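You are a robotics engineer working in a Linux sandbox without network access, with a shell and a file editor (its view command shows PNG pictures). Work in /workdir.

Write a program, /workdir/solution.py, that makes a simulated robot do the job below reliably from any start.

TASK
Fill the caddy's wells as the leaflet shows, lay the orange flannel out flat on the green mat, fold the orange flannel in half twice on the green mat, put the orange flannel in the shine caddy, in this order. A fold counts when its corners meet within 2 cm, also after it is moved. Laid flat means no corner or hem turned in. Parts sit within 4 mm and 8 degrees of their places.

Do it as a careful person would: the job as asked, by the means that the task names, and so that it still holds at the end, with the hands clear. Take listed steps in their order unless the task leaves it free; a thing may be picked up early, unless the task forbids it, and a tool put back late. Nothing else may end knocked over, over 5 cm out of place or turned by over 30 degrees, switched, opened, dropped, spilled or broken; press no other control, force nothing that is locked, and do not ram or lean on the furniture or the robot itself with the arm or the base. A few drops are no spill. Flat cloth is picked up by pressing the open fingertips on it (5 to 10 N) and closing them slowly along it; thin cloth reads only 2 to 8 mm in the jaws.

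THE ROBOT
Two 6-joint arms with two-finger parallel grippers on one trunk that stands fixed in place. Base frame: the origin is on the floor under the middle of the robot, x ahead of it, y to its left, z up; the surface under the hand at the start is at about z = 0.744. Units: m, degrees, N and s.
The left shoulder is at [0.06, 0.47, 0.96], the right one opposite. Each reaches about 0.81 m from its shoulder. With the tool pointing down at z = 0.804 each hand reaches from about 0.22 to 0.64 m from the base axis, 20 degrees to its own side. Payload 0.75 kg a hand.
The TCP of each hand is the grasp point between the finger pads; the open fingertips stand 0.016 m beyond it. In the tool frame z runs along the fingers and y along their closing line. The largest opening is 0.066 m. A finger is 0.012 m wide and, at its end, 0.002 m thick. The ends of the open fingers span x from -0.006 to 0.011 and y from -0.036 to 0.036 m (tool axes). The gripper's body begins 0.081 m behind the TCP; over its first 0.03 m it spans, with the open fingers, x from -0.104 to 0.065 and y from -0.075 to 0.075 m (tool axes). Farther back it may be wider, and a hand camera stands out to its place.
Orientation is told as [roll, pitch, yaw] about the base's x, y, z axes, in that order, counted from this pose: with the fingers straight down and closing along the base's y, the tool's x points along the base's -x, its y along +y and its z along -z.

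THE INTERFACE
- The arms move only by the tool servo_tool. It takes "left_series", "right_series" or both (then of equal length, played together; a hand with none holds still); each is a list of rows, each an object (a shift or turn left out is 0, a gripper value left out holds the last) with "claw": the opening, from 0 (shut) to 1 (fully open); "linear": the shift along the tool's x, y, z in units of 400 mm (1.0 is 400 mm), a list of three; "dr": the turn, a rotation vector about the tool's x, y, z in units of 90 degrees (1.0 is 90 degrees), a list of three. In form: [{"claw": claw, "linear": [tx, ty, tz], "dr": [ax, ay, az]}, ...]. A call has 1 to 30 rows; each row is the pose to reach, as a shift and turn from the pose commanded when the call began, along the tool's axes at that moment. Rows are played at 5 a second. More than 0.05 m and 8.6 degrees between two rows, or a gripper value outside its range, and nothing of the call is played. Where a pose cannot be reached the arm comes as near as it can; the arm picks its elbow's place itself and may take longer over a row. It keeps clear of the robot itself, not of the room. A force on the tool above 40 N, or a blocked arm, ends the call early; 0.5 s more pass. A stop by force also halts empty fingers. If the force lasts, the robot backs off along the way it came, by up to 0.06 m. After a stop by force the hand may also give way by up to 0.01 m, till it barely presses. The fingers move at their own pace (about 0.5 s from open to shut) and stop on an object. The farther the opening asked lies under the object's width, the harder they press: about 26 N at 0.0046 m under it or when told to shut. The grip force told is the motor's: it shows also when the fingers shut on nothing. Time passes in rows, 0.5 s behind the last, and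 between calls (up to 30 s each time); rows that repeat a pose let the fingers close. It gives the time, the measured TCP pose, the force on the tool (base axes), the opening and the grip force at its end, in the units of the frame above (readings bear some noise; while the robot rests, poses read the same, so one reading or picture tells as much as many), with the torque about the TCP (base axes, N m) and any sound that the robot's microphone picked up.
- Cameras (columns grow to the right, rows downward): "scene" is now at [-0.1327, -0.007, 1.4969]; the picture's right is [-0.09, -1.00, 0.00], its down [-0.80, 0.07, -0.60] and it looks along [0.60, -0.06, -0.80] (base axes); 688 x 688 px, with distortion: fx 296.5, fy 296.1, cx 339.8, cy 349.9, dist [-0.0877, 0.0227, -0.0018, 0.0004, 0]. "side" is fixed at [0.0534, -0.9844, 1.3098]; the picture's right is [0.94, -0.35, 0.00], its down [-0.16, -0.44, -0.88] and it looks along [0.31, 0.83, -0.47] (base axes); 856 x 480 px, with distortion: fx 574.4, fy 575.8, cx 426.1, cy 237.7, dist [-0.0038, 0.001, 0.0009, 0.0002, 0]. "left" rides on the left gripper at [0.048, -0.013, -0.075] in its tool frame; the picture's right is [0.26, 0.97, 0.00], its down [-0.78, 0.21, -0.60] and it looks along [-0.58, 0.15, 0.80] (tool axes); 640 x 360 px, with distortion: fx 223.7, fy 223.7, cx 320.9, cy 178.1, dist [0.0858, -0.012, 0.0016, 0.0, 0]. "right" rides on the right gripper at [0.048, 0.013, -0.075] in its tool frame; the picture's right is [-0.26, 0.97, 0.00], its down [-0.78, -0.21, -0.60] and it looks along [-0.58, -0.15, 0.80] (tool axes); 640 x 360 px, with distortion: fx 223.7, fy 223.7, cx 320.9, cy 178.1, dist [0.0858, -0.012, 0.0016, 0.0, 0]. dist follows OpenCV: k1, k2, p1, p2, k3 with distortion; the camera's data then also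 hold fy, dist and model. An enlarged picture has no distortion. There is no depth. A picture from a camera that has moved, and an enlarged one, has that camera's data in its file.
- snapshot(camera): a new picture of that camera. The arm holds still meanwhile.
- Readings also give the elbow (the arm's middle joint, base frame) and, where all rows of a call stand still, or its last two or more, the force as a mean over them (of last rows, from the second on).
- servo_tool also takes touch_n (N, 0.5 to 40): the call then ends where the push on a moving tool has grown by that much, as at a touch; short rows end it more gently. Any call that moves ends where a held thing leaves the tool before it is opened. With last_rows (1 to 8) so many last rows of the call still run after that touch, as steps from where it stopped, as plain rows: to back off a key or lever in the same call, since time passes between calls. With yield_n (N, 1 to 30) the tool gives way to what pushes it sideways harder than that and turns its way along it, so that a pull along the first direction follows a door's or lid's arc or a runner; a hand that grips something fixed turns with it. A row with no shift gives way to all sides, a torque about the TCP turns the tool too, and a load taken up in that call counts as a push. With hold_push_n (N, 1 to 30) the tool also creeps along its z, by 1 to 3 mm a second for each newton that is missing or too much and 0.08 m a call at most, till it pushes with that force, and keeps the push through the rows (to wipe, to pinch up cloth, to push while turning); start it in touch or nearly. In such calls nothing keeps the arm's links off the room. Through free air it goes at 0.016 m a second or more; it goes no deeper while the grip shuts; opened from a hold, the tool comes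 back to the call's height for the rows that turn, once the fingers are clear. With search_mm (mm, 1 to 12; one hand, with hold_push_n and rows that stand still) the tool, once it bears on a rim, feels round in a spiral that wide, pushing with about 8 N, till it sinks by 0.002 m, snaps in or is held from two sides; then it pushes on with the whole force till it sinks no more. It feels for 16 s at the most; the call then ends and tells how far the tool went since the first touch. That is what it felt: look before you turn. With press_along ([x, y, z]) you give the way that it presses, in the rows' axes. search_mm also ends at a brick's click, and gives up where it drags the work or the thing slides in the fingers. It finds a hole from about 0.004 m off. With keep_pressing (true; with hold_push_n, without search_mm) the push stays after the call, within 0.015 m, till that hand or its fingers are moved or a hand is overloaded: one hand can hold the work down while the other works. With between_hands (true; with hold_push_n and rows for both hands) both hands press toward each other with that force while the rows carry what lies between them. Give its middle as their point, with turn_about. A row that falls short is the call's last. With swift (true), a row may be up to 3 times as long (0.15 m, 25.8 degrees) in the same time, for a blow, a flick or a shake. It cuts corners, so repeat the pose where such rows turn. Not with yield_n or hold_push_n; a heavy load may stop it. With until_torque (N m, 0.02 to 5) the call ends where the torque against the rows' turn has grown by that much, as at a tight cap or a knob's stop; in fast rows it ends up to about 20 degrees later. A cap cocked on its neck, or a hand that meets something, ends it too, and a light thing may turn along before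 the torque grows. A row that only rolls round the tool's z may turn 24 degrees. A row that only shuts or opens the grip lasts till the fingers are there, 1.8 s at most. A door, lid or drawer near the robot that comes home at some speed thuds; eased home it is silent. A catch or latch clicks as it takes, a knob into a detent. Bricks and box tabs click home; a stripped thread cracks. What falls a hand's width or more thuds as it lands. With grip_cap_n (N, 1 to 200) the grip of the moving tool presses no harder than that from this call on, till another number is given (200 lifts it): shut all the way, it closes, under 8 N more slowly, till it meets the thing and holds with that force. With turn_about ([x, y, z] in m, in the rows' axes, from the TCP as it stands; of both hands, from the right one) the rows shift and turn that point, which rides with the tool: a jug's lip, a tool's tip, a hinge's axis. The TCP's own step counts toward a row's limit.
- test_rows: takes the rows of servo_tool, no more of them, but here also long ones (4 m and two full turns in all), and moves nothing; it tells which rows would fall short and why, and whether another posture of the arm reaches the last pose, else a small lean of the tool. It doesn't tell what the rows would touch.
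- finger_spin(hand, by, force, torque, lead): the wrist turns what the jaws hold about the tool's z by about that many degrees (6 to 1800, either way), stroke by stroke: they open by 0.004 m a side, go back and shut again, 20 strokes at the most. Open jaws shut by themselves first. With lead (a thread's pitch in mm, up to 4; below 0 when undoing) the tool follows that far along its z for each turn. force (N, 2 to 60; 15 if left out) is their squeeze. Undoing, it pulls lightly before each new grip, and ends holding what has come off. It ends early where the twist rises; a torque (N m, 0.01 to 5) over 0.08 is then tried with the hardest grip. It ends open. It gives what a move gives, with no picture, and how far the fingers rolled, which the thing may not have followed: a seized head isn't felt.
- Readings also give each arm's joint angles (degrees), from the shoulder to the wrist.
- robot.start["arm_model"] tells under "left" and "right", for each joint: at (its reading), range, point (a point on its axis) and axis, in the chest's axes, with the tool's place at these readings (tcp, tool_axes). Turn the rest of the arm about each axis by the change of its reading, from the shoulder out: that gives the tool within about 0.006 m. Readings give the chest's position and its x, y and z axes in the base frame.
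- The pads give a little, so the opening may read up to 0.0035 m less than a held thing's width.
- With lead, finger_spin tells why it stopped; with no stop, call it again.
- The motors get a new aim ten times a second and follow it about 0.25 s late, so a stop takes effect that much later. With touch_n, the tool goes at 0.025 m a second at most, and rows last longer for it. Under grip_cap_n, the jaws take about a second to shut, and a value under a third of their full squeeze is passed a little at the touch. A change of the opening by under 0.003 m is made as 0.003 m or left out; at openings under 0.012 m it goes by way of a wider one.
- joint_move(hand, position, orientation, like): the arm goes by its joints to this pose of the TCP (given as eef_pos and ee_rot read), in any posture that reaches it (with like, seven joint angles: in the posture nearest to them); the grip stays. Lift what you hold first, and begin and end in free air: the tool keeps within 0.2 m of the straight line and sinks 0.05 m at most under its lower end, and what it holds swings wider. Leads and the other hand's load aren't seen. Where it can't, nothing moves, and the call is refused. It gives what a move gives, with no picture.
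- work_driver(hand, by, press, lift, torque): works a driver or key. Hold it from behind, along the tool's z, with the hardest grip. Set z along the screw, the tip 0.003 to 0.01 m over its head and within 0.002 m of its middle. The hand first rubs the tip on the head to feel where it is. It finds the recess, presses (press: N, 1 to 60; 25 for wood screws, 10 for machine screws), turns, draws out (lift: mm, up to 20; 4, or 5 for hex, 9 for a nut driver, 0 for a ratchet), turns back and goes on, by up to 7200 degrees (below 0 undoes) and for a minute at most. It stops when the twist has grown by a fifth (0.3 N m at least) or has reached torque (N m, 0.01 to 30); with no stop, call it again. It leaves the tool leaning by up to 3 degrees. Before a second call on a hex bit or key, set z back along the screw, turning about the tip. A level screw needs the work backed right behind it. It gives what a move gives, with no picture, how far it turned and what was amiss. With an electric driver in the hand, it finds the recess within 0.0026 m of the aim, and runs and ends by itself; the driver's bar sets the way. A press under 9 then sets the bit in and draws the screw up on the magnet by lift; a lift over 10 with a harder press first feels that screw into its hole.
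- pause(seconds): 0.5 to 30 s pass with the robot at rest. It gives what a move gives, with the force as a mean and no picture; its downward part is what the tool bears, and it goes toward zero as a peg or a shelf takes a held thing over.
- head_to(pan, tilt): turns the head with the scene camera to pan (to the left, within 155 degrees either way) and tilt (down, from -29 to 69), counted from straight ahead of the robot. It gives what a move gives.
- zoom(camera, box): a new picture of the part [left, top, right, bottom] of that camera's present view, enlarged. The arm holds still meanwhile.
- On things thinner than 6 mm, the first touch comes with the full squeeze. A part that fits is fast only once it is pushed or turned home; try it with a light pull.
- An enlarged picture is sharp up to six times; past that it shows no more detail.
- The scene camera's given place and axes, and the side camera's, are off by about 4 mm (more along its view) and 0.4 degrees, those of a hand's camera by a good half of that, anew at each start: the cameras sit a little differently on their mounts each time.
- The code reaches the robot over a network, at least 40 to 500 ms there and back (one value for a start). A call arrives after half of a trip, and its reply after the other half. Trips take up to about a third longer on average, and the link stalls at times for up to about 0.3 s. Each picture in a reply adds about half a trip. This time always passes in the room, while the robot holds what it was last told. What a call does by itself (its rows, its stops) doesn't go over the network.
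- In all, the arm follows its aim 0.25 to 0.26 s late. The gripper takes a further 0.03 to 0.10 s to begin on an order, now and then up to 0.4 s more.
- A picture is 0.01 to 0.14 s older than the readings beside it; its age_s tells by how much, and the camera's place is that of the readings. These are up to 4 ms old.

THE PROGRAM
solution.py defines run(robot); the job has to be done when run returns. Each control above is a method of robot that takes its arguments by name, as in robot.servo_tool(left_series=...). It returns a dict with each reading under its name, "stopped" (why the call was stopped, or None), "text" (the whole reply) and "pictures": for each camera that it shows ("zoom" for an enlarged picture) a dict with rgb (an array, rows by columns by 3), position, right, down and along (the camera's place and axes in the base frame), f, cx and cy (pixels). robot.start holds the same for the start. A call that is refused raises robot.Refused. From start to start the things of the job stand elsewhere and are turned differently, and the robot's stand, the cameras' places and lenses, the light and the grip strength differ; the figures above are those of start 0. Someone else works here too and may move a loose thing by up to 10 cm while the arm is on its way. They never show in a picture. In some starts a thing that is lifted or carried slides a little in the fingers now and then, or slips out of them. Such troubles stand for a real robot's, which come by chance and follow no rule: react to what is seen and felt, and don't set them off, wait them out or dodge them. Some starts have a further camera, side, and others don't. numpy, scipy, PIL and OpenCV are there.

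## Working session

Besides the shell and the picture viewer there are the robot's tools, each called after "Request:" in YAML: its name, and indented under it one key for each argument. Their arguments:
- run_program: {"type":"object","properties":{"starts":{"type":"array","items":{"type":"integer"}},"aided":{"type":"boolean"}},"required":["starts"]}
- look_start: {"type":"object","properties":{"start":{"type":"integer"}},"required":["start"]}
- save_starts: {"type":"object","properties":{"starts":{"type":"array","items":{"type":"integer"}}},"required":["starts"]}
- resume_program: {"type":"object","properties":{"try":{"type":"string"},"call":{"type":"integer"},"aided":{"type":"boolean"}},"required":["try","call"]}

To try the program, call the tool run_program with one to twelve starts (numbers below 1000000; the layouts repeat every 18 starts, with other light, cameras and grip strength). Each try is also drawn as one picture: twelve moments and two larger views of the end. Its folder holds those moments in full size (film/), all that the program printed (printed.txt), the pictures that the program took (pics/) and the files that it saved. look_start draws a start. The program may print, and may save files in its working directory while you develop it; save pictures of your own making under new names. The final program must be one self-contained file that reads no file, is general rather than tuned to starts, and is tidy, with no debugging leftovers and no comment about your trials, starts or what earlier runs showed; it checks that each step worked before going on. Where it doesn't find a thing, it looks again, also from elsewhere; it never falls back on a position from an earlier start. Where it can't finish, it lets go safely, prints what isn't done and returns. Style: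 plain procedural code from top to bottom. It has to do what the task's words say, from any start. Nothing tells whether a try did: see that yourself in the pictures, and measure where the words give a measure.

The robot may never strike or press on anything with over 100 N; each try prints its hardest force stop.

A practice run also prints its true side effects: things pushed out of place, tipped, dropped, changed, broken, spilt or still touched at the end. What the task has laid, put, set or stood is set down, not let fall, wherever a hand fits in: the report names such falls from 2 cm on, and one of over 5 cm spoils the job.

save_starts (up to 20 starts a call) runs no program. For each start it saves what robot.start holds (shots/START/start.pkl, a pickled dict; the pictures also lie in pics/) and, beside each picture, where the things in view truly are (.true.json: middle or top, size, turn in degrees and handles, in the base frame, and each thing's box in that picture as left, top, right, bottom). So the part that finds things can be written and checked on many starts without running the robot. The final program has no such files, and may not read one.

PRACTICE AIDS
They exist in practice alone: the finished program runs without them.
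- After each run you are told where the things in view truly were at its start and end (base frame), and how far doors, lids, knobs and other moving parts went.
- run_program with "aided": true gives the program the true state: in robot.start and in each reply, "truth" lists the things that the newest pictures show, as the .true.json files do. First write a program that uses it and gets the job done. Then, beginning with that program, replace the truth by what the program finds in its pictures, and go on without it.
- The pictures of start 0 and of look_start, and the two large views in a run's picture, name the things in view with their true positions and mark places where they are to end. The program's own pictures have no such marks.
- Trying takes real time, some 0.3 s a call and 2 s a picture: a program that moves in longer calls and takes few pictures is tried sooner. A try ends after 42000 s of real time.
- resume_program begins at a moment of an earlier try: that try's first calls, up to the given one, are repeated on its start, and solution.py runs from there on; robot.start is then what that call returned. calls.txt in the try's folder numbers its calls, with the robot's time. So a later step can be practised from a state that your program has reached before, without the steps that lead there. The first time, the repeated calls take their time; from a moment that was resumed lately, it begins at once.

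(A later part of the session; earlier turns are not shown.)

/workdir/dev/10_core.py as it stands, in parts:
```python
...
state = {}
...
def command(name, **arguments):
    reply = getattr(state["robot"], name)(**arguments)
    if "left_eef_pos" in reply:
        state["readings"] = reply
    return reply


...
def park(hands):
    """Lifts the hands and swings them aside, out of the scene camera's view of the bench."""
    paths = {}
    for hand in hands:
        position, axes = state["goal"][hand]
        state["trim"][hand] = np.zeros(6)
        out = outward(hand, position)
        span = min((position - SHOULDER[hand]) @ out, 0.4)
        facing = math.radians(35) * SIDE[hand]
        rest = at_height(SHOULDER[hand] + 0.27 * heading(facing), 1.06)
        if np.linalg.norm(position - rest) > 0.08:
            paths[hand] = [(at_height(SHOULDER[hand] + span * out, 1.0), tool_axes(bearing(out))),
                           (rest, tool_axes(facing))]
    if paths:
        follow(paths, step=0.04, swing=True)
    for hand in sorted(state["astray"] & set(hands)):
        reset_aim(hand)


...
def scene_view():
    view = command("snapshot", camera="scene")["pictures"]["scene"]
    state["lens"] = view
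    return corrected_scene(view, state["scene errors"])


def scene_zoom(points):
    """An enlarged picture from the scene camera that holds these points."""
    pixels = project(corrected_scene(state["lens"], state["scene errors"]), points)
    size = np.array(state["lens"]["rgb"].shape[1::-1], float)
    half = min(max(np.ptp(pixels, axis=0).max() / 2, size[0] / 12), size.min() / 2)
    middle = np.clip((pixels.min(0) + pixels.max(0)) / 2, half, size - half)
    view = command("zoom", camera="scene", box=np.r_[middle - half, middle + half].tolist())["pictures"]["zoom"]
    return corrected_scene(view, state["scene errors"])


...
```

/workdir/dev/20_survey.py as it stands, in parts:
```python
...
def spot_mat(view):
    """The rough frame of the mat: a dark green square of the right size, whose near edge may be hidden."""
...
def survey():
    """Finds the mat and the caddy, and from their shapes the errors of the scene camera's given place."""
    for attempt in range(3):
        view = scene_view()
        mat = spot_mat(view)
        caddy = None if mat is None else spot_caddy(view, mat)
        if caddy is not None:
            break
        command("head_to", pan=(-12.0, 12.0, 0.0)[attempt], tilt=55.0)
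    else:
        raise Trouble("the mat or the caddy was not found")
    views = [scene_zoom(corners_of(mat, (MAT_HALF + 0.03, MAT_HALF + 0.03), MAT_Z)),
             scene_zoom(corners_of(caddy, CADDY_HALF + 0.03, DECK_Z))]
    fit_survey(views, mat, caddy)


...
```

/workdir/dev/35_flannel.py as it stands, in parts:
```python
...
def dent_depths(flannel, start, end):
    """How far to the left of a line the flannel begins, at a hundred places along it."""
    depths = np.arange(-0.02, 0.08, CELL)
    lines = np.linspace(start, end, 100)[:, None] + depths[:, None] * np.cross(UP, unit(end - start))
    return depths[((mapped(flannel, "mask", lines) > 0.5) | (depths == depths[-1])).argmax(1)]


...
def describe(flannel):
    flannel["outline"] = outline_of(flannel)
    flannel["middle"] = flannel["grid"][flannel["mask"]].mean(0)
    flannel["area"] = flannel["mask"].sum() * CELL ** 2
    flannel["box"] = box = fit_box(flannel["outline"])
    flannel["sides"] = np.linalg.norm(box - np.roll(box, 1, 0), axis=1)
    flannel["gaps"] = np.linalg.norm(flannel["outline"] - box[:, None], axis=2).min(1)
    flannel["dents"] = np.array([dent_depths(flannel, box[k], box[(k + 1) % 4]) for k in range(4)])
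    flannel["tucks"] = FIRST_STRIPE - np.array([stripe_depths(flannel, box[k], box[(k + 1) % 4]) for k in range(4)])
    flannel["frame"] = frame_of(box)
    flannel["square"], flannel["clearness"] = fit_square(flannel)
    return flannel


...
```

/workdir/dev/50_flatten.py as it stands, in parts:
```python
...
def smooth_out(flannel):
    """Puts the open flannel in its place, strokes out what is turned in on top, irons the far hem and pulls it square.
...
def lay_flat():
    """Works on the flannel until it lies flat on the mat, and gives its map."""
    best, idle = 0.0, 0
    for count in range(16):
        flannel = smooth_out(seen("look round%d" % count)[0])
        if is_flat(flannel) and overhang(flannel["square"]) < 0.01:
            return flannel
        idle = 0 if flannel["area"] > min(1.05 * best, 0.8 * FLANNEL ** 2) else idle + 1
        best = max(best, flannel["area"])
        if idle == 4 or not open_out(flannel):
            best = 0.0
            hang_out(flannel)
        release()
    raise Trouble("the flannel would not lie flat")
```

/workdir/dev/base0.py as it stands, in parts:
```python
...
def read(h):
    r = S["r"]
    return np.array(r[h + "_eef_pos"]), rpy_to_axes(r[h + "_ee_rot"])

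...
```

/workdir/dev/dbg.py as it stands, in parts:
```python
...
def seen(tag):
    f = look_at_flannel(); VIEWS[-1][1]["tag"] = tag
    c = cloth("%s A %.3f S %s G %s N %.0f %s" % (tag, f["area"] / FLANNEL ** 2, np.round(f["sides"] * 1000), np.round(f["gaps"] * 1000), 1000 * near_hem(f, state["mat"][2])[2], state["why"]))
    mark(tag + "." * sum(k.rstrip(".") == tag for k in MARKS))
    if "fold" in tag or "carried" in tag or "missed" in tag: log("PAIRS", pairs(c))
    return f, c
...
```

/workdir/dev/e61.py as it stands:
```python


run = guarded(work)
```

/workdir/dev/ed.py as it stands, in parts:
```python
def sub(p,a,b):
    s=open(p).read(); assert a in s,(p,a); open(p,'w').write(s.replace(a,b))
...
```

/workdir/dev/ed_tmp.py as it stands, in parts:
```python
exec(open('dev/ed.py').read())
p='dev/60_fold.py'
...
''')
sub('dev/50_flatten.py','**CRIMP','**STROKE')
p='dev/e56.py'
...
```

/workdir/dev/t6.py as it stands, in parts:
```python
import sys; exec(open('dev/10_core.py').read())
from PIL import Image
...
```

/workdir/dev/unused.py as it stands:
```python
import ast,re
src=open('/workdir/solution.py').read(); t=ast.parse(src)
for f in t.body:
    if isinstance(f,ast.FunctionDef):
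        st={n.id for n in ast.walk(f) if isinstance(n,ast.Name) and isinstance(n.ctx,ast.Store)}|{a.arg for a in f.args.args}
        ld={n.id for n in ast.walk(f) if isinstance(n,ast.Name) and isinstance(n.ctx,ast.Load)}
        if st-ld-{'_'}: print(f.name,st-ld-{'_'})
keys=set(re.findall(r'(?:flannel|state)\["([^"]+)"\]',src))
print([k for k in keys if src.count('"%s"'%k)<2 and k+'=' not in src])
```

```bash
cd /workdir && grep -n "find_caddy\|look_at_flannel()" dev/[1-8]*.py; grep -l "was not found" runs/1[01][0-9]_*/log.txt runs/12*_*/log.txt 2>/dev/null | head; grep -h "not found" runs/1[012][0-9]_*/log.txt | sort | uniq -c | sort -rn | head; grep -n "def free_of_fingers" -A22 dev/20_survey.py; grep -n "def bench_seen" -A20 dev/[1-8]*.py
```

```text
dev/20_survey.py:260:def find_caddy(wells):
dev/30_parts.py:240:    view = find_caddy([k for k in range(4) if k not in state["filled"]])
dev/35_flannel.py:241:def look_at_flannel():
dev/70_stow.py:14:    find_caddy([])
dev/80_job.py:42:        hang_out(look_at_flannel(), state["open corner"])
runs/100_start22/log.txt
runs/110_start31/log.txt
runs/119_start14/log.txt
runs/121_start43/log.txt
      4     raise Trouble(f"the {PARTS[number]['name']} was not found")
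      2 <run_path>.Trouble: the dauber was not found
      1 <run_path>.Trouble: the wax tin was not found
      1 <run_path>.Trouble: the cream jar was not found
115:def free_of_fingers(view):
116-    """A mask of the pixels that the camera's own hand does not cover."""
117-    mask = np.ones(view["rgb"].shape[:2], np.float32)
118-    mask[:2], mask[-2:], mask[:, :2], mask[:, -2:] = 0, 0, 0, 0
119-    if "hand" in view:
120-        for sign in (1, -1):
121-            pixels = project(in_tool_frame(view), (FINGER + [0, view["opening"] / 2, 0]) * [1, sign, 1])
122-            cv2.fillConvexPoly(mask, cv2.convexHull(np.round(pixels).astype(np.int32)), 0)
123-    return mask
124-
125-
126-def find_edges(view, points, normals, reach, strength, free, tangents=None):
127-    """Searches across each outline point for its edge. Gives the points found, their pixels and pixel normals."""
128-    colours = view.setdefault("colours", None)
129-    if colours is None:
130-        colours = view["colours"] = log_colours(view)
131-    tangents = np.cross(normals, UP) if tangents is None else tangents
132-    pixels = project(view, points)
133-    along = project(view, points + 0.0005 * tangents) - pixels
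134-    across = along[:, ::-1] * [-1, 1] / (np.linalg.norm(along, axis=1, keepdims=True) + 1e-9)
135-    across *= np.sign(((project(view, points + 0.0005 * normals) - pixels) * across).sum(1, keepdims=True))
136-    offsets = np.arange(-reach - 2.0, reach + 2.1, 0.5)
137-    line = pixels[:, None] + offsets[None, :, None] * across[:, None]
dev/20_survey.py:41:def bench_seen(view):
dev/20_survey.py-42-    """The colour of the grey bench in a wide view."""
dev/20_survey.py-43-    pixels = project(view, level_grid((PLATFORM_X + 0.06, BENCH_LOW[1]), BENCH_HIGH, 0.005, BENCH_Z).reshape(-1, 3))
dev/20_survey.py-44-    return bench_colour(sample(log_colours(view), pixels[sample(free_of_fingers(view), pixels) > 0.99]))
dev/20_survey.py-45-
dev/20_survey.py-46-
dev/20_survey.py-47-def spot_mat(view):
dev/20_survey.py-48-    """The rough frame of the mat: a dark green square of the right size, whose near edge may be hidden."""
dev/20_survey.py-49-    cell = 0.003
dev/20_survey.py-50-    grid = level_grid(BENCH_LOW, BENCH_HIGH, cell, MAT_Z)
dev/20_survey.py-51-    colours = sample(log_colours(view), project(view, grid))
dev/20_survey.py-52-    tint = colours - bench_colour(colours)
dev/20_survey.py-53-    green = tint[..., 1] - (tint[..., 0] + tint[..., 2]) / 2
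dev/20_survey.py-54-    for patch in patches(opened((tint.mean(-1) < -0.25) & (green > 0.045), 5), 0.05 / cell ** 2):
dev/20_survey.py-55-        points = grid[patch]
dev/20_survey.py-56-        yaw = wrapped(math.radians(cv2.minAreaRect(points[:, :2].astype(np.float32))[2]), math.pi / 2)
dev/20_survey.py-57-        low, high = np.percentile(to_frame((0, 0, yaw), points), [0.5, 99.5], axis=0)
dev/20_survey.py-58-        if abs(high[1] - low[1] - 2 * MAT_HALF) < 0.04:
dev/20_survey.py-59-            middle = from_frame((0, 0, yaw), [high[0] - MAT_HALF, (low[1] + high[1]) / 2, 0])
dev/20_survey.py-60-            return np.array([middle[0], middle[1], yaw])
dev/20_survey.py-61-    return None
```

```bash
cd /workdir && python3 - <<'EOF'
exec(open('dev/ed.py').read())
sub('dev/10_core.py','''        position, axes = state["goal"][hand]
        state["trim"][hand] = np.zeros(6)
        out =''','''        position = state["goal"][hand][0]
        state["trim"][hand] = np.zeros(6)
        out =''')
sub('dev/10_core.py','''def scene_zoom(points):''','''def scene_views():
    """Wide views for as long as a thing is not found: twice as the head stands, then with the head turned."""
    for pan in (None, None, -12.0, 12.0, 0.0):
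        if pan is not None:
            command("head_to", pan=pan, tilt=55.0)
        yield scene_view()


def scene_zoom(points):''')
sub('dev/20_survey.py','''    for attempt in range(3):
        view = scene_view()
        mat = spot_mat(view)''','''    for view in scene_views():
        mat = spot_mat(view)''')
sub('dev/20_survey.py','''        command("head_to", pan=(-12.0, 12.0, 0.0)[attempt], tilt=55.0)
''','')
sub('dev/20_survey.py','''    for attempt in range(3):
        wide = scene_view()
''','''    for wide in scene_views():
''')
sub('dev/35_flannel.py','''    for attempt in range(3):
        view = scene_view()
''','''    for view in scene_views():
''')
sub('dev/35_flannel.py','''    flannel["dents"] = np.array([dent_depths(flannel, box[k], box[(k + 1) % 4]) for k in range(4)])
''','')
sub('dev/50_flatten.py','''    for count in range(16):
        flannel = smooth_out(seen("look round%d" % count)[0])''','''    for _ in range(16):
        flannel = smooth_out(seen("look round")[0])''')
EOF
grep -n "dents" dev/dbg.py dev/_cache.py dev/e61.py; python3 dev/final.py; python3 dev/unused.py; grep -n "scene_views" solution.py
```

```text
UNDEFINED []
unused ['run']
2683 lines; 0 long
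[]
404:def scene_views():
668:    for view in scene_views():
716:    for wide in scene_views():
1723:    for view in scene_views():
```

Request:
run_program:
  starts: [48,49,50,51,52,53,54,55,56,57,58,59]

```text
start 48: the program ran to its end; ended at 6418 s after 3538 calls; force stops 3, the hardest at 42 N; side effects: none; picture: runs/122_start48/film.png
truly, at the start (base frame, m): wax tin middle [0.24, 0.217, 0.753], turned 143.0 degrees; dauber middle [0.265, 0.424, 0.779], turned 169.0 degrees; cream jar middle [0.317, 0.267, 0.764], turned -90.0 degrees; edge dye bottle middle [0.333, 0.174, 0.777], turned -100.0 degrees; orange flannel middle [0.496, 0.279, 0.756], its own corners [[0.525, 0.268, 0.741], [0.498, 0.177, 0.741], [0.547, 0.194, 0.744], [0.43, 0.31, 0.741]], 29% lying open; green mat top [0.395, -0.085, 0.744], turned -90.0 degrees; caddy top [0.425, -0.41, 0.746], turned -90.0 degrees; heel dowel middle [0.423, 0.525, 0.769], turned 0.0 degrees; heel dowel middle [0.468, 0.525, 0.769], turned 0.0 degrees; steel shank middle [0.33, 0.523, 0.76], turned 0.0 degrees; cork filler middle [0.397, 0.586, 0.76], turned 0.0 degrees; toe plate middle [0.491, 0.585, 0.761], turned 0.0 degrees; rubber top piece middle [0.294, 0.585, 0.762], turned 0.0 degrees; leaflet middle [0.684, -0.172, 0.873], turned -89.0 degrees; shine caddy middle [0.385, -0.41, 0.756], turned -90.0 degrees; dark heel lift middle [0.394, 0.673, 0.761], turned 0.0 degrees
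truly, at the end (base frame, m): wax tin middle [0.282, -0.327, 0.759], turned -145.0 degrees; dauber middle [0.282, -0.39, 0.785], turned 130.0 degrees; cream jar middle [0.282, -0.447, 0.77], turned 112.0 degrees; edge dye bottle middle [0.281, -0.504, 0.783], turned 117.0 degrees; orange flannel middle [0.407, -0.064, 0.748], its own corners [[0.347, 0.071, 0.751], [0.538, -0.122, 0.752], [0.539, -0.128, 0.752], [0.357, 0.054, 0.75]], 48% lying open; green mat top [0.395, -0.085, 0.744], turned -90.0 degrees; caddy top [0.425, -0.41, 0.746], turned -90.0 degrees; rubber top piece middle [0.294, 0.585, 0.762], turned 0.0 degrees; dark heel lift middle [0.294, 0.673, 0.761], turned 0.0 degrees; cork filler middle [0.397, 0.586, 0.76], turned 0.0 degrees; steel shank middle [0.33, 0.523, 0.76], turned 0.0 degrees; dark heel lift middle [0.394, 0.673, 0.761], turned 0.0 degrees; parts board middle [0.395, 0.665, 0.756], turned -90.0 degrees; heel dowel middle [0.423, 0.525, 0.769], turned 0.0 degrees; leather sole middle [0.395, 0.773, 0.768], turned 0.0 degrees; heel dowel middle [0.468, 0.525, 0.769], turned 0.0 degrees
A step failed: the flannel's corners do not meet
A step failed: the held flannel was not seen
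A step failed: the flannel's corners do not meet
A step failed: the flannel's corners do not meet
A step failed: the flannel's hem is out of reach
A step failed: the flannel's corners do not meet
A step failed: the flannel's hem is out of reach
A step failed: the flannel's hem is out of reach
A step failed: the flannel's corners do not meet
Not done: fold it twice; put it in the caddy

start 49: the program ran to its end; ended at 1816 s after 968 calls; force stops 0; side effects: none; picture: runs/122_start49/film.png
truly, at the start (base frame, m): wax tin middle [0.392, 0.175, 0.753], turned -165.0 degrees; dauber middle [0.297, 0.221, 0.779], turned -165.0 degrees; cream jar middle [0.405, 0.387, 0.764], turned 174.0 degrees; edge dye bottle middle [0.305, 0.151, 0.777], turned 132.0 degrees; orange flannel middle [0.583, 0.25, 0.759], its own corners [[0.606, 0.224, 0.741], [0.567, 0.163, 0.763], [0.607, 0.157, 0.741], [0.512, 0.289, 0.741]], 28% lying open; green mat top [0.445, -0.085, 0.744], turned -90.0 degrees; caddy top [0.475, -0.41, 0.746], turned -90.0 degrees; heel dowel middle [0.472, 0.525, 0.769], turned 0.0 degrees; steel shank middle [0.38, 0.523, 0.76], turned 0.0 degrees; heel dowel middle [0.517, 0.525, 0.769], turned 0.0 degrees; shine caddy middle [0.435, -0.41, 0.756], turned -90.0 degrees; cork filler middle [0.447, 0.586, 0.76], turned 0.0 degrees; rubber top piece middle [0.344, 0.585, 0.762], turned 0.0 degrees; toe plate middle [0.541, 0.585, 0.761], turned 0.0 degrees
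truly, at the end (base frame, m): wax tin middle [0.335, -0.328, 0.759], turned 131.0 degrees; dauber middle [0.333, -0.391, 0.785], turned -161.0 degrees; cream jar middle [0.332, -0.448, 0.77], turned -12.0 degrees; edge dye bottle middle [0.333, -0.505, 0.783], turned -6.0 degrees; orange flannel middle [0.479, -0.414, 0.75], its own corners [[0.477, -0.322, 0.755], [0.476, -0.32, 0.754], [0.472, -0.32, 0.747], [0.473, -0.331, 0.764]], 26% lying open; green mat top [0.445, -0.085, 0.744], turned -90.0 degrees; caddy top [0.477, -0.41, 0.746], turned -90.0 degrees; rubber top piece middle [0.344, 0.585, 0.762], turned 0.0 degrees; dark heel lift middle [0.344, 0.673, 0.761], turned 0.0 degrees; steel shank middle [0.38, 0.523, 0.76], turned 0.0 degrees; cork filler middle [0.447, 0.586, 0.76], turned 0.0 degrees; dark heel lift middle [0.444, 0.673, 0.761], turned 0.0 degrees; parts board middle [0.445, 0.665, 0.756], turned -90.0 degrees; heel dowel middle [0.472, 0.525, 0.769], turned 0.0 degrees; leather sole middle [0.445, 0.773, 0.768], turned 0.0 degrees; heel dowel middle [0.517, 0.525, 0.769], turned 0.0 degrees
A step failed: the flannel's corners do not meet

start 50: the program ran to its end; ended at 1152 s after 722 calls; force stops 0; side effects: none; picture: runs/122_start50/film.png
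truly, at the start (base frame, m): wax tin middle [0.238, 0.553, 0.753], turned 164.0 degrees; dauber middle [0.225, 0.315, 0.779], turned -136.0 degrees; cream jar middle [0.325, 0.525, 0.764], turned -42.0 degrees; edge dye bottle middle [0.285, 0.388, 0.777], turned -92.0 degrees; orange flannel middle [0.476, 0.44, 0.755], its own corners [[0.515, 0.427, 0.741], [0.477, 0.344, 0.741], [0.482, 0.336, 0.743], [0.403, 0.479, 0.742]], 37% lying open; green mat top [0.345, 0.065, 0.744], turned -90.0 degrees; caddy top [0.375, -0.26, 0.746], turned -90.0 degrees; shine caddy middle [0.335, -0.26, 0.756], turned -90.0 degrees; leaflet middle [0.627, -0.01, 0.873], turned -94.0 degrees; steel shank middle [0.28, 0.673, 0.76], turned 0.0 degrees; heel dowel middle [0.372, 0.675, 0.769], turned 0.0 degrees; heel dowel middle [0.417, 0.675, 0.769], turned 0.0 degrees
truly, at the end (base frame, m): wax tin middle [0.225, -0.179, 0.759], turned -11.0 degrees; dauber middle [0.225, -0.243, 0.785], turned -130.0 degrees; cream jar middle [0.224, -0.301, 0.77], turned -21.0 degrees; edge dye bottle middle [0.224, -0.359, 0.783], turned -50.0 degrees; orange flannel middle [0.371, -0.266, 0.75], its own corners [[0.365, -0.173, 0.755], [0.355, -0.182, 0.765], [0.364, -0.174, 0.747], [0.365, -0.174, 0.753]], 26% lying open; green mat top [0.345, 0.065, 0.744], turned -90.0 degrees; caddy top [0.368, -0.263, 0.746], turned -90.0 degrees; steel shank middle [0.28, 0.673, 0.76], turned 0.0 degrees; heel dowel middle [0.372, 0.675, 0.769], turned 0.0 degrees; rubber top piece middle [0.244, 0.735, 0.762], turned 0.0 degrees; heel dowel middle [0.417, 0.675, 0.769], turned 0.0 degrees; cork filler middle [0.347, 0.736, 0.76], turned 0.0 degrees; toe half middle [0.378, -0.698, 0.761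], turned 0.0 degrees; toe plate middle [0.441, 0.735, 0.761], turned 0.0 degrees; toe half middle [0.378, -0.782, 0.761], turned 0.0 degrees; dark heel lift middle [0.244, 0.823, 0.761], turned 0.0 degrees

start 51: the program ran to its end; ended at 1153 s after 730 calls; force stops 0; side effects: none; picture: runs/122_start51/film.png
truly, at the start (base frame, m): wax tin middle [0.305, 0.451, 0.753], turned -14.0 degrees; dauber middle [0.274, 0.308, 0.779], turned -147.0 degrees; cream jar middle [0.338, 0.294, 0.764], turned 168.0 degrees; edge dye bottle middle [0.393, 0.421, 0.777], turned -177.0 degrees; orange flannel middle [0.549, 0.348, 0.758], its own corners [[0.581, 0.312, 0.741], [0.537, 0.237, 0.741], [0.568, 0.293, 0.757], [0.469, 0.431, 0.741]], 30% lying open; green mat top [0.445, 0.015, 0.744], turned -90.0 degrees; caddy top [0.475, -0.31, 0.746], turned -90.0 degrees; steel shank middle [0.38, 0.623, 0.76], turned 0.0 degrees; heel dowel middle [0.472, 0.625, 0.769], turned 0.0 degrees; shine caddy middle [0.435, -0.31, 0.756], turned -90.0 degrees; heel dowel middle [0.517, 0.625, 0.769], turned 0.0 degrees; rubber top piece middle [0.344, 0.685, 0.762], turned 0.0 degrees; cork filler middle [0.447, 0.686, 0.76], turned 0.0 degrees
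truly, at the end (base frame, m): wax tin middle [0.328, -0.227, 0.759], turned -89.0 degrees; dauber middle [0.327, -0.289, 0.785], turned -162.0 degrees; cream jar middle [0.326, -0.345, 0.77], turned 142.0 degrees; edge dye bottle middle [0.326, -0.404, 0.783], turned 153.0 degrees; orange flannel middle [0.466, -0.309, 0.751], its own corners [[0.457, -0.217, 0.755], [0.457, -0.217, 0.753], [0.45, -0.219, 0.75], [0.455, -0.221, 0.764]], 26% lying open; green mat top [0.445, 0.015, 0.744], turned -90.0 degrees; caddy top [0.471, -0.309, 0.746], turned -90.0 degrees; rubber top piece middle [0.344, 0.685, 0.762], turned 0.0 degrees; steel shank middle [0.38, 0.623, 0.76], turned 0.0 degrees; dark heel lift middle [0.344, 0.773, 0.761], turned 0.0 degrees; cork filler middle [0.447, 0.686, 0.76], turned 0.0 degrees; heel dowel middle [0.472, 0.625, 0.769], turned 0.0 degrees; dark heel lift middle [0.444, 0.773, 0.761], turned 0.0 degrees; heel dowel middle [0.517, 0.625, 0.769], turned 0.0 degrees; toe half middle [0.478, -0.748, 0.761], turned 0.0 degrees; parts board middle [0.445, 0.765, 0.756], turned -90.0 degrees

start 52: the program ran to its end; ended at 797 s after 523 calls; force stops 0; side effects: none; picture: runs/122_start52/film.png
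truly, at the start (base frame, m): wax tin middle [0.326, 0.432, 0.753], turned -46.0 degrees; dauber middle [0.463, 0.463, 0.779], turned -102.0 degrees; cream jar middle [0.451, 0.294, 0.764], turned 157.0 degrees; edge dye bottle middle [0.341, 0.328, 0.777], turned 33.0 degrees; orange flannel middle [0.623, 0.375, 0.757], its own corners [[0.663, 0.368, 0.741], [0.658, 0.281, 0.741], [0.696, 0.303, 0.743], [0.518, 0.397, 0.741]], 30% lying open; green mat top [0.495, 0.015, 0.744], turned -90.0 degrees; caddy top [0.525, -0.31, 0.746], turned -90.0 degrees; steel shank middle [0.43, 0.623, 0.76], turned 0.0 degrees; heel dowel middle [0.523, 0.625, 0.769], turned 0.0 degrees; rubber top piece middle [0.394, 0.685, 0.762], turned 0.0 degrees
truly, at the end (base frame, m): wax tin middle [0.382, -0.227, 0.759], turned -130.0 degrees; dauber middle [0.381, -0.289, 0.785], turned -154.0 degrees; cream jar middle [0.381, -0.346, 0.77], turned 134.0 degrees; edge dye bottle middle [0.382, -0.406, 0.783], turned 24.0 degrees; orange flannel middle [0.508, -0.306, 0.751], its own corners [[0.478, -0.216, 0.755], [0.483, -0.218, 0.753], [0.486, -0.219, 0.749], [0.479, -0.222, 0.75]], 26% lying open; green mat top [0.495, 0.015, 0.744], turned -90.0 degrees; caddy top [0.525, -0.31, 0.746], turned -90.0 degrees; rubber top piece middle [0.394, 0.685, 0.762], turned 0.0 degrees; steel shank middle [0.43, 0.623, 0.76], turned 0.0 degrees; dark heel lift middle [0.394, 0.773, 0.761], turned 0.0 degrees; cork filler middle [0.497, 0.686, 0.76], turned 0.0 degrees; heel dowel middle [0.523, 0.625, 0.769], turned 0.0 degrees; dark heel lift middle [0.494, 0.773, 0.761], turned 0.0 degrees; toe half middle [0.528, -0.748, 0.761], turned 0.0 degrees; parts board middle [0.495,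 0.765, 0.756], turned -90.0 degrees; heel dowel middle [0.568, 0.625, 0.769], turned 0.0 degrees

start 53: the program ran to its end; ended at 1757 s after 948 calls; force stops 0; side effects: none; picture: runs/122_start53/film.png
truly, at the start (base frame, m): wax tin middle [0.442, 0.344, 0.753], turned -144.0 degrees; dauber middle [0.472, 0.154, 0.779], turned -143.0 degrees; cream jar middle [0.358, 0.198, 0.764], turned -116.0 degrees; edge dye bottle middle [0.357, 0.264, 0.777], turned 8.0 degrees; orange flannel middle [0.558, 0.2, 0.756], its own corners [[0.594, 0.169, 0.741], [0.555, 0.093, 0.741], [0.59, 0.123, 0.757], [0.467, 0.304, 0.741]], 32% lying open; green mat top [0.495, -0.135, 0.744], turned -90.0 degrees; caddy top [0.525, -0.46, 0.746], turned -90.0 degrees; steel shank middle [0.43, 0.473, 0.76], turned 0.0 degrees; heel dowel middle [0.522, 0.475, 0.769], turned 0.0 degrees; heel dowel middle [0.567, 0.475, 0.769], turned 0.0 degrees; rubber top piece middle [0.394, 0.535, 0.762], turned 0.0 degrees; cork filler middle [0.497, 0.536, 0.76], turned 0.0 degrees
truly, at the end (base frame, m): wax tin middle [0.382, -0.376, 0.759], turned 135.0 degrees; dauber middle [0.383, -0.439, 0.785], turned 154.0 degrees; cream jar middle [0.383, -0.496, 0.77], turned 116.0 degrees; edge dye bottle middle [0.383, -0.553, 0.783], turned -138.0 degrees; orange flannel middle [0.53, -0.467, 0.751], its own corners [[0.512, -0.381, 0.767], [0.516, -0.38, 0.747], [0.517, -0.38, 0.749], [0.519, -0.37, 0.757]], 26% lying open; green mat top [0.495, -0.135, 0.744], turned -90.0 degrees; caddy top [0.526, -0.459, 0.746], turned -90.0 degrees; dark heel lift middle [0.394, 0.623, 0.761], turned 0.0 degrees; rubber top piece middle [0.394, 0.535, 0.762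], turned 0.0 degrees; steel shank middle [0.43, 0.473, 0.76], turned 0.0 degrees; dark heel lift middle [0.494, 0.623, 0.761], turned 0.0 degrees; leather sole middle [0.495, 0.723, 0.768], turned 0.0 degrees; cork filler middle [0.497, 0.536, 0.76], turned 0.0 degrees; parts board middle [0.495, 0.615, 0.756], turned -90.0 degrees; shine caddy middle [0.486, -0.459, 0.756], turned -90.0 degrees; heel dowel middle [0.522, 0.475, 0.769], turned 0.0 degrees
A step failed: the flannel's corners do not meet

start 54: the program ran to its end; ended at 1142 s after 602 calls; force stops 0; side effects: none; picture: runs/122_start54/film.png
truly, at the start (base frame, m): wax tin middle [0.269, 0.389, 0.753], turned 8.0 degrees; dauber middle [0.311, 0.091, 0.779], turned -24.0 degrees; cream jar middle [0.444, 0.328, 0.764], turned 154.0 degrees; edge dye bottle middle [0.325, 0.207, 0.777], turned -17.0 degrees; orange flannel middle [0.436, 0.156, 0.757], its own corners [[0.471, 0.136, 0.741], [0.437, 0.058, 0.741], [0.481, 0.072, 0.742], [0.361, 0.2, 0.741]], 32% lying open; green mat top [0.395, -0.135, 0.744], turned -90.0 degrees; caddy top [0.425, -0.46, 0.746], turned -90.0 degrees; steel shank middle [0.33, 0.473, 0.76], turned 0.0 degrees; heel dowel middle [0.422, 0.475, 0.769], turned 0.0 degrees; heel dowel middle [0.467, 0.475, 0.769], turned 0.0 degrees
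truly, at the end (base frame, m): wax tin middle [0.282, -0.379, 0.759], turned -78.0 degrees; dauber middle [0.282, -0.441, 0.785], turned -19.0 degrees; cream jar middle [0.283, -0.496, 0.77], turned -12.0 degrees; edge dye bottle middle [0.283, -0.554, 0.783], turned -154.0 degrees; orange flannel middle [0.433, -0.464, 0.751], its own corners [[0.444, -0.369, 0.748], [0.425, -0.375, 0.751], [0.423, -0.373, 0.751], [0.434, -0.37, 0.753]], 27% lying open; green mat top [0.395, -0.135, 0.744], turned -90.0 degrees; caddy top [0.425, -0.46, 0.746], turned -90.0 degrees; dark heel lift middle [0.294, 0.623, 0.761], turned 0.0 degrees; rubber top piece middle [0.294, 0.535, 0.762], turned 0.0 degrees; dark heel lift middle [0.394, 0.623, 0.761], turned 0.0 degrees; leather sole middle [0.395, 0.723, 0.768], turned 0.0 degrees; cork filler middle [0.397, 0.536, 0.76], turned 0.0 degrees; parts board middle [0.395, 0.615, 0.756], turned -90.0 degrees; steel shank middle [0.33, 0.473, 0.76], turned 0.0 degrees; heel dowel middle [0.422, 0.475, 0.769], turned 0.0 degrees; pale heel lift middle [0.494, 0.623, 0.761], turned 0.0 degrees

start 55: the program ran to its end; ended at 4208 s after 2299 calls; force stops 0; side effects: none; picture: runs/122_start55/film.png
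truly, at the start (base frame, m): wax tin middle [0.344, 0.299, 0.753], turned -88.0 degrees; dauber middle [0.312, 0.089, 0.779], turned -42.0 degrees; cream jar middle [0.4, 0.086, 0.764], turned -93.0 degrees; edge dye bottle middle [0.374, 0.156, 0.777], turned -101.0 degrees; orange flannel middle [0.636, 0.19, 0.753], its own corners [[0.668, 0.173, 0.741], [0.637, 0.086, 0.741], [0.622, 0.079, 0.749], [0.544, 0.26, 0.741]], 37% lying open; green mat top [0.495, -0.135, 0.744], turned -90.0 degrees; caddy top [0.525, -0.46, 0.746], turned -90.0 degrees; steel shank middle [0.43, 0.473, 0.76], turned 0.0 degrees
truly, at the end (base frame, m): wax tin middle [0.382, -0.375, 0.759], turned -152.0 degrees; dauber middle [0.381, -0.439, 0.785], turned -166.0 degrees; cream jar middle [0.381, -0.497, 0.77], turned 134.0 degrees; edge dye bottle middle [0.381, -0.554, 0.783], turned 123.0 degrees; orange flannel middle [0.524, -0.462, 0.75], its own corners [[0.509, -0.371, 0.754], [0.508, -0.371, 0.747], [0.503, -0.379, 0.756], [0.508, -0.368, 0.76]], 26% lying open; green mat top [0.495, -0.135, 0.744], turned -90.0 degrees; caddy top [0.525, -0.46, 0.746], turned -90.0 degrees; dark heel lift middle [0.394, 0.623, 0.761], turned 0.0 degrees; rubber top piece middle [0.394, 0.535, 0.762], turned 0.0 degrees; steel shank middle [0.43, 0.473, 0.76], turned 0.0 degrees; dark heel lift middle [0.494, 0.623, 0.761], turned 0.0 degrees; leather sole middle [0.495, 0.723, 0.768], turned 0.0 degrees; parts board middle [0.495, 0.615, 0.756], turned -90.0 degrees; cork filler middle [0.497, 0.536, 0.76], turned 0.0 degrees; shine caddy middle [0.485, -0.46, 0.756], turned -90.0 degrees; heel dowel middle [0.523, 0.475, 0.769], turned 0.0 degrees
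A step failed: the flannel's corners do not meet
A step failed: the flannel's corners do not meet
A step failed: the flannel's corners do not meet

start 56: the program ran to its end; ended at 962 s after 541 calls; force stops 0; side effects: none; picture: runs/122_start56/film.png
truly, at the start (base frame, m): wax tin middle [0.357, 0.349, 0.753], turned 146.0 degrees; dauber middle [0.269, 0.063, 0.779], turned -17.0 degrees; cream jar middle [0.381, 0.215, 0.764], turned -94.0 degrees; edge dye bottle middle [0.36, 0.147, 0.777], turned 86.0 degrees; orange flannel middle [0.531, 0.164, 0.755], its own corners [[0.561, 0.152, 0.741], [0.532, 0.056, 0.741], [0.546, 0.065, 0.743], [0.446, 0.223, 0.741]], 37% lying open; green mat top [0.445, -0.135, 0.744], turned -90.0 degrees; caddy top [0.475, -0.46, 0.746], turned -90.0 degrees; steel shank middle [0.38, 0.473, 0.76], turned 0.0 degrees; heel dowel middle [0.473, 0.475, 0.769], turned 0.0 degrees; heel dowel middle [0.518, 0.475, 0.769], turned 0.0 degrees; shine caddy middle [0.435, -0.46, 0.756], turned -90.0 degrees; rubber top piece middle [0.344, 0.535, 0.762], turned 0.0 degrees; cork filler middle [0.447, 0.536, 0.76], turned 0.0 degrees
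truly, at the end (base frame, m): wax tin middle [0.331, -0.378, 0.759], turned 53.0 degrees; dauber middle [0.332, -0.44, 0.785], turned -18.0 degrees; cream jar middle [0.332, -0.498, 0.77], turned 162.0 degrees; edge dye bottle middle [0.331, -0.554, 0.783], turned -56.0 degrees; orange flannel middle [0.479, -0.468, 0.751], its own corners [[0.472, -0.373, 0.756], [0.465, -0.379, 0.751], [0.464, -0.378, 0.749], [0.46, -0.379, 0.757]], 26% lying open; green mat top [0.445, -0.135, 0.744], turned -90.0 degrees; caddy top [0.475, -0.46, 0.746], turned -90.0 degrees; dark heel lift middle [0.344, 0.623, 0.761], turned 0.0 degrees; rubber top piece middle [0.344, 0.535, 0.762], turned 0.0 degrees; dark heel lift middle [0.444, 0.623, 0.761], turned 0.0 degrees; steel shank middle [0.38, 0.473, 0.76], turned 0.0 degrees; cork filler middle [0.447, 0.536, 0.76], turned 0.0 degrees; leather sole middle [0.445, 0.723, 0.768], turned 0.0 degrees; parts board middle [0.445, 0.615, 0.756], turned -90.0 degrees; heel dowel middle [0.473, 0.475, 0.769], turned 0.0 degrees; shine caddy middle [0.435, -0.46, 0.756], turned -90.0 degrees

start 57: the program ran to its end; ended at 877 s after 548 calls; force stops 0; side effects: none; picture: runs/122_start57/film.png
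truly, at the start (base frame, m): wax tin middle [0.38, 0.354, 0.753], turned -11.0 degrees; dauber middle [0.336, 0.139, 0.779], turned -23.0 degrees; cream jar middle [0.301, 0.279, 0.764], turned 109.0 degrees; edge dye bottle middle [0.296, 0.374, 0.777], turned -120.0 degrees; orange flannel middle [0.579, 0.285, 0.755], its own corners [[0.612, 0.268, 0.741], [0.58, 0.195, 0.741], [0.61, 0.187, 0.741], [0.486, 0.32, 0.741]], 35% lying open; green mat top [0.445, -0.085, 0.744], turned -90.0 degrees; caddy top [0.475, -0.41, 0.746], turned -90.0 degrees; steel shank middle [0.38, 0.523, 0.76], turned 0.0 degrees; heel dowel middle [0.472, 0.525, 0.769], turned 0.0 degrees; heel dowel middle [0.517, 0.525, 0.769], turned 0.0 degrees; leaflet middle [0.728, -0.201, 0.873], turned -93.0 degrees; shine caddy middle [0.435, -0.41, 0.756], turned -90.0 degrees
truly, at the end (base frame, m): wax tin middle [0.332, -0.326, 0.759], turned -87.0 degrees; dauber middle [0.332, -0.389, 0.785], turned -28.0 degrees; cream jar middle [0.332, -0.447, 0.77], turned -50.0 degrees; edge dye bottle middle [0.332, -0.504, 0.783], turned 72.0 degrees; orange flannel middle [0.477, -0.412, 0.751], its own corners [[0.486, -0.333, 0.754], [0.47, -0.321, 0.754], [0.47, -0.32, 0.748], [0.461, -0.326, 0.76]], 26% lying open; green mat top [0.445, -0.085, 0.744], turned -90.0 degrees; caddy top [0.475, -0.41, 0.746], turned -90.0 degrees; rubber top piece middle [0.344, 0.585, 0.762], turned 0.0 degrees; dark heel lift middle [0.344, 0.673, 0.761], turned 0.0 degrees; steel shank middle [0.38, 0.523, 0.76], turned 0.0 degrees; cork filler middle [0.447, 0.586, 0.76], turned 0.0 degrees; dark heel lift middle [0.444, 0.673, 0.761], turned 0.0 degrees; parts board middle [0.445, 0.665, 0.756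], turned -90.0 degrees; heel dowel middle [0.472, 0.525, 0.769], turned 0.0 degrees; leather sole middle [0.445, 0.773, 0.768], turned 0.0 degrees; heel dowel middle [0.517, 0.525, 0.769], turned 0.0 degrees

start 58: the program ran to its end; ended at 1003 s after 618 calls; force stops 0; side effects: none; picture: runs/122_start58/film.png
truly, at the start (base frame, m): wax tin middle [0.343, 0.172, 0.753], turned 34.0 degrees; dauber middle [0.35, 0.304, 0.779], turned 171.0 degrees; cream jar middle [0.47, 0.357, 0.764], turned -118.0 degrees; edge dye bottle middle [0.453, 0.155, 0.777], turned -59.0 degrees; orange flannel middle [0.635, 0.192, 0.757], its own corners [[0.657, 0.172, 0.741], [0.649, 0.104, 0.758], [0.65, 0.091, 0.761], [0.579, 0.271, 0.741]], 29% lying open; green mat top [0.495, -0.135, 0.744], turned -90.0 degrees; caddy top [0.525, -0.46, 0.746], turned -90.0 degrees; steel shank middle [0.43, 0.473, 0.76], turned 0.0 degrees; heel dowel middle [0.523, 0.475, 0.769], turned 0.0 degrees; rubber top piece middle [0.394, 0.535, 0.762], turned 0.0 degrees; heel dowel middle [0.568, 0.475, 0.769], turned 0.0 degrees; cork filler middle [0.497, 0.536, 0.76], turned 0.0 degrees; shine caddy middle [0.485, -0.46, 0.756], turned -90.0 degrees
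truly, at the end (base frame, m): wax tin middle [0.381, -0.378, 0.759], turned 11.0 degrees; dauber middle [0.381, -0.441, 0.785], turned 148.0 degrees; cream jar middle [0.382, -0.498, 0.77], turned 68.0 degrees; edge dye bottle middle [0.383, -0.555, 0.783], turned 153.0 degrees; orange flannel middle [0.523, -0.465, 0.75], its own corners [[0.508, -0.374, 0.755], [0.503, -0.378, 0.764], [0.498, -0.377, 0.748], [0.498, -0.377, 0.749]], 26% lying open; green mat top [0.495, -0.135, 0.744], turned -90.0 degrees; caddy top [0.525, -0.46, 0.746], turned -90.0 degrees; dark heel lift middle [0.394, 0.623, 0.761], turned 0.0 degrees; rubber top piece middle [0.394, 0.535, 0.762], turned 0.0 degrees; steel shank middle [0.43, 0.473, 0.76], turned 0.0 degrees; dark heel lift middle [0.494, 0.623, 0.761], turned 0.0 degrees; cork filler middle [0.497, 0.536, 0.76], turned 0.0 degrees; parts board middle [0.495, 0.615, 0.756], turned -90.0 degrees; leather sole middle [0.495, 0.723, 0.768], turned 0.0 degrees; shine caddy middle [0.485, -0.46, 0.756], turned -90.0 degrees; heel dowel middle [0.523, 0.475, 0.769], turned 0.0 degrees

start 59: the program ran to its end; ended at 928 s after 597 calls; force stops 0; side effects: none; picture: runs/122_start59/film.png
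truly, at the start (base frame, m): wax tin middle [0.352, 0.513, 0.753], turned 90.0 degrees; dauber middle [0.337, 0.302, 0.779], turned -141.0 degrees; cream jar middle [0.345, 0.402, 0.764], turned -33.0 degrees; edge dye bottle middle [0.435, 0.313, 0.777], turned 137.0 degrees; orange flannel middle [0.593, 0.403, 0.756], its own corners [[0.616, 0.38, 0.741], [0.583, 0.298, 0.741], [0.624, 0.305, 0.742], [0.514, 0.458, 0.741]], 32% lying open; green mat top [0.445, 0.065, 0.744], turned -90.0 degrees; caddy top [0.475, -0.26, 0.746], turned -90.0 degrees; shine caddy middle [0.435, -0.26, 0.756], turned -90.0 degrees; steel shank middle [0.38, 0.673, 0.76], turned 0.0 degrees; heel dowel middle [0.473, 0.675, 0.769], turned 0.0 degrees; rubber top piece middle [0.344, 0.735, 0.762], turned 0.0 degrees; heel dowel middle [0.518, 0.675, 0.769], turned 0.0 degrees
truly, at the end (base frame, m): wax tin middle [0.333, -0.175, 0.759], turned -9.0 degrees; dauber middle [0.331, -0.239, 0.785], turned -162.0 degrees; cream jar middle [0.331, -0.297, 0.77], turned -78.0 degrees; edge dye bottle middle [0.331, -0.355, 0.783], turned 119.0 degrees; orange flannel middle [0.476, -0.268, 0.75], its own corners [[0.465, -0.176, 0.754], [0.464, -0.178, 0.752], [0.463, -0.179, 0.747], [0.46, -0.179, 0.757]], 26% lying open; green mat top [0.445, 0.065, 0.744], turned -90.0 degrees; caddy top [0.475, -0.26, 0.746], turned -90.0 degrees; steel shank middle [0.38, 0.673, 0.76], turned 0.0 degrees; rubber top piece middle [0.344, 0.735, 0.762], turned 0.0 degrees; heel dowel middle [0.473, 0.675, 0.769], turned 0.0 degrees; cork filler middle [0.447, 0.736, 0.76], turned 0.0 degrees; toe half middle [0.478, -0.698, 0.761], turned 0.0 degrees; dark heel lift middle [0.344, 0.823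, 0.761], turned 0.0 degrees; heel dowel middle [0.518, 0.675, 0.769], turned 0.0 degrees; toe half middle [0.477, -0.782, 0.761], turned 0.0 degrees; dark heel lift middle [0.444, 0.823, 0.761], turned 0.0 degrees
```

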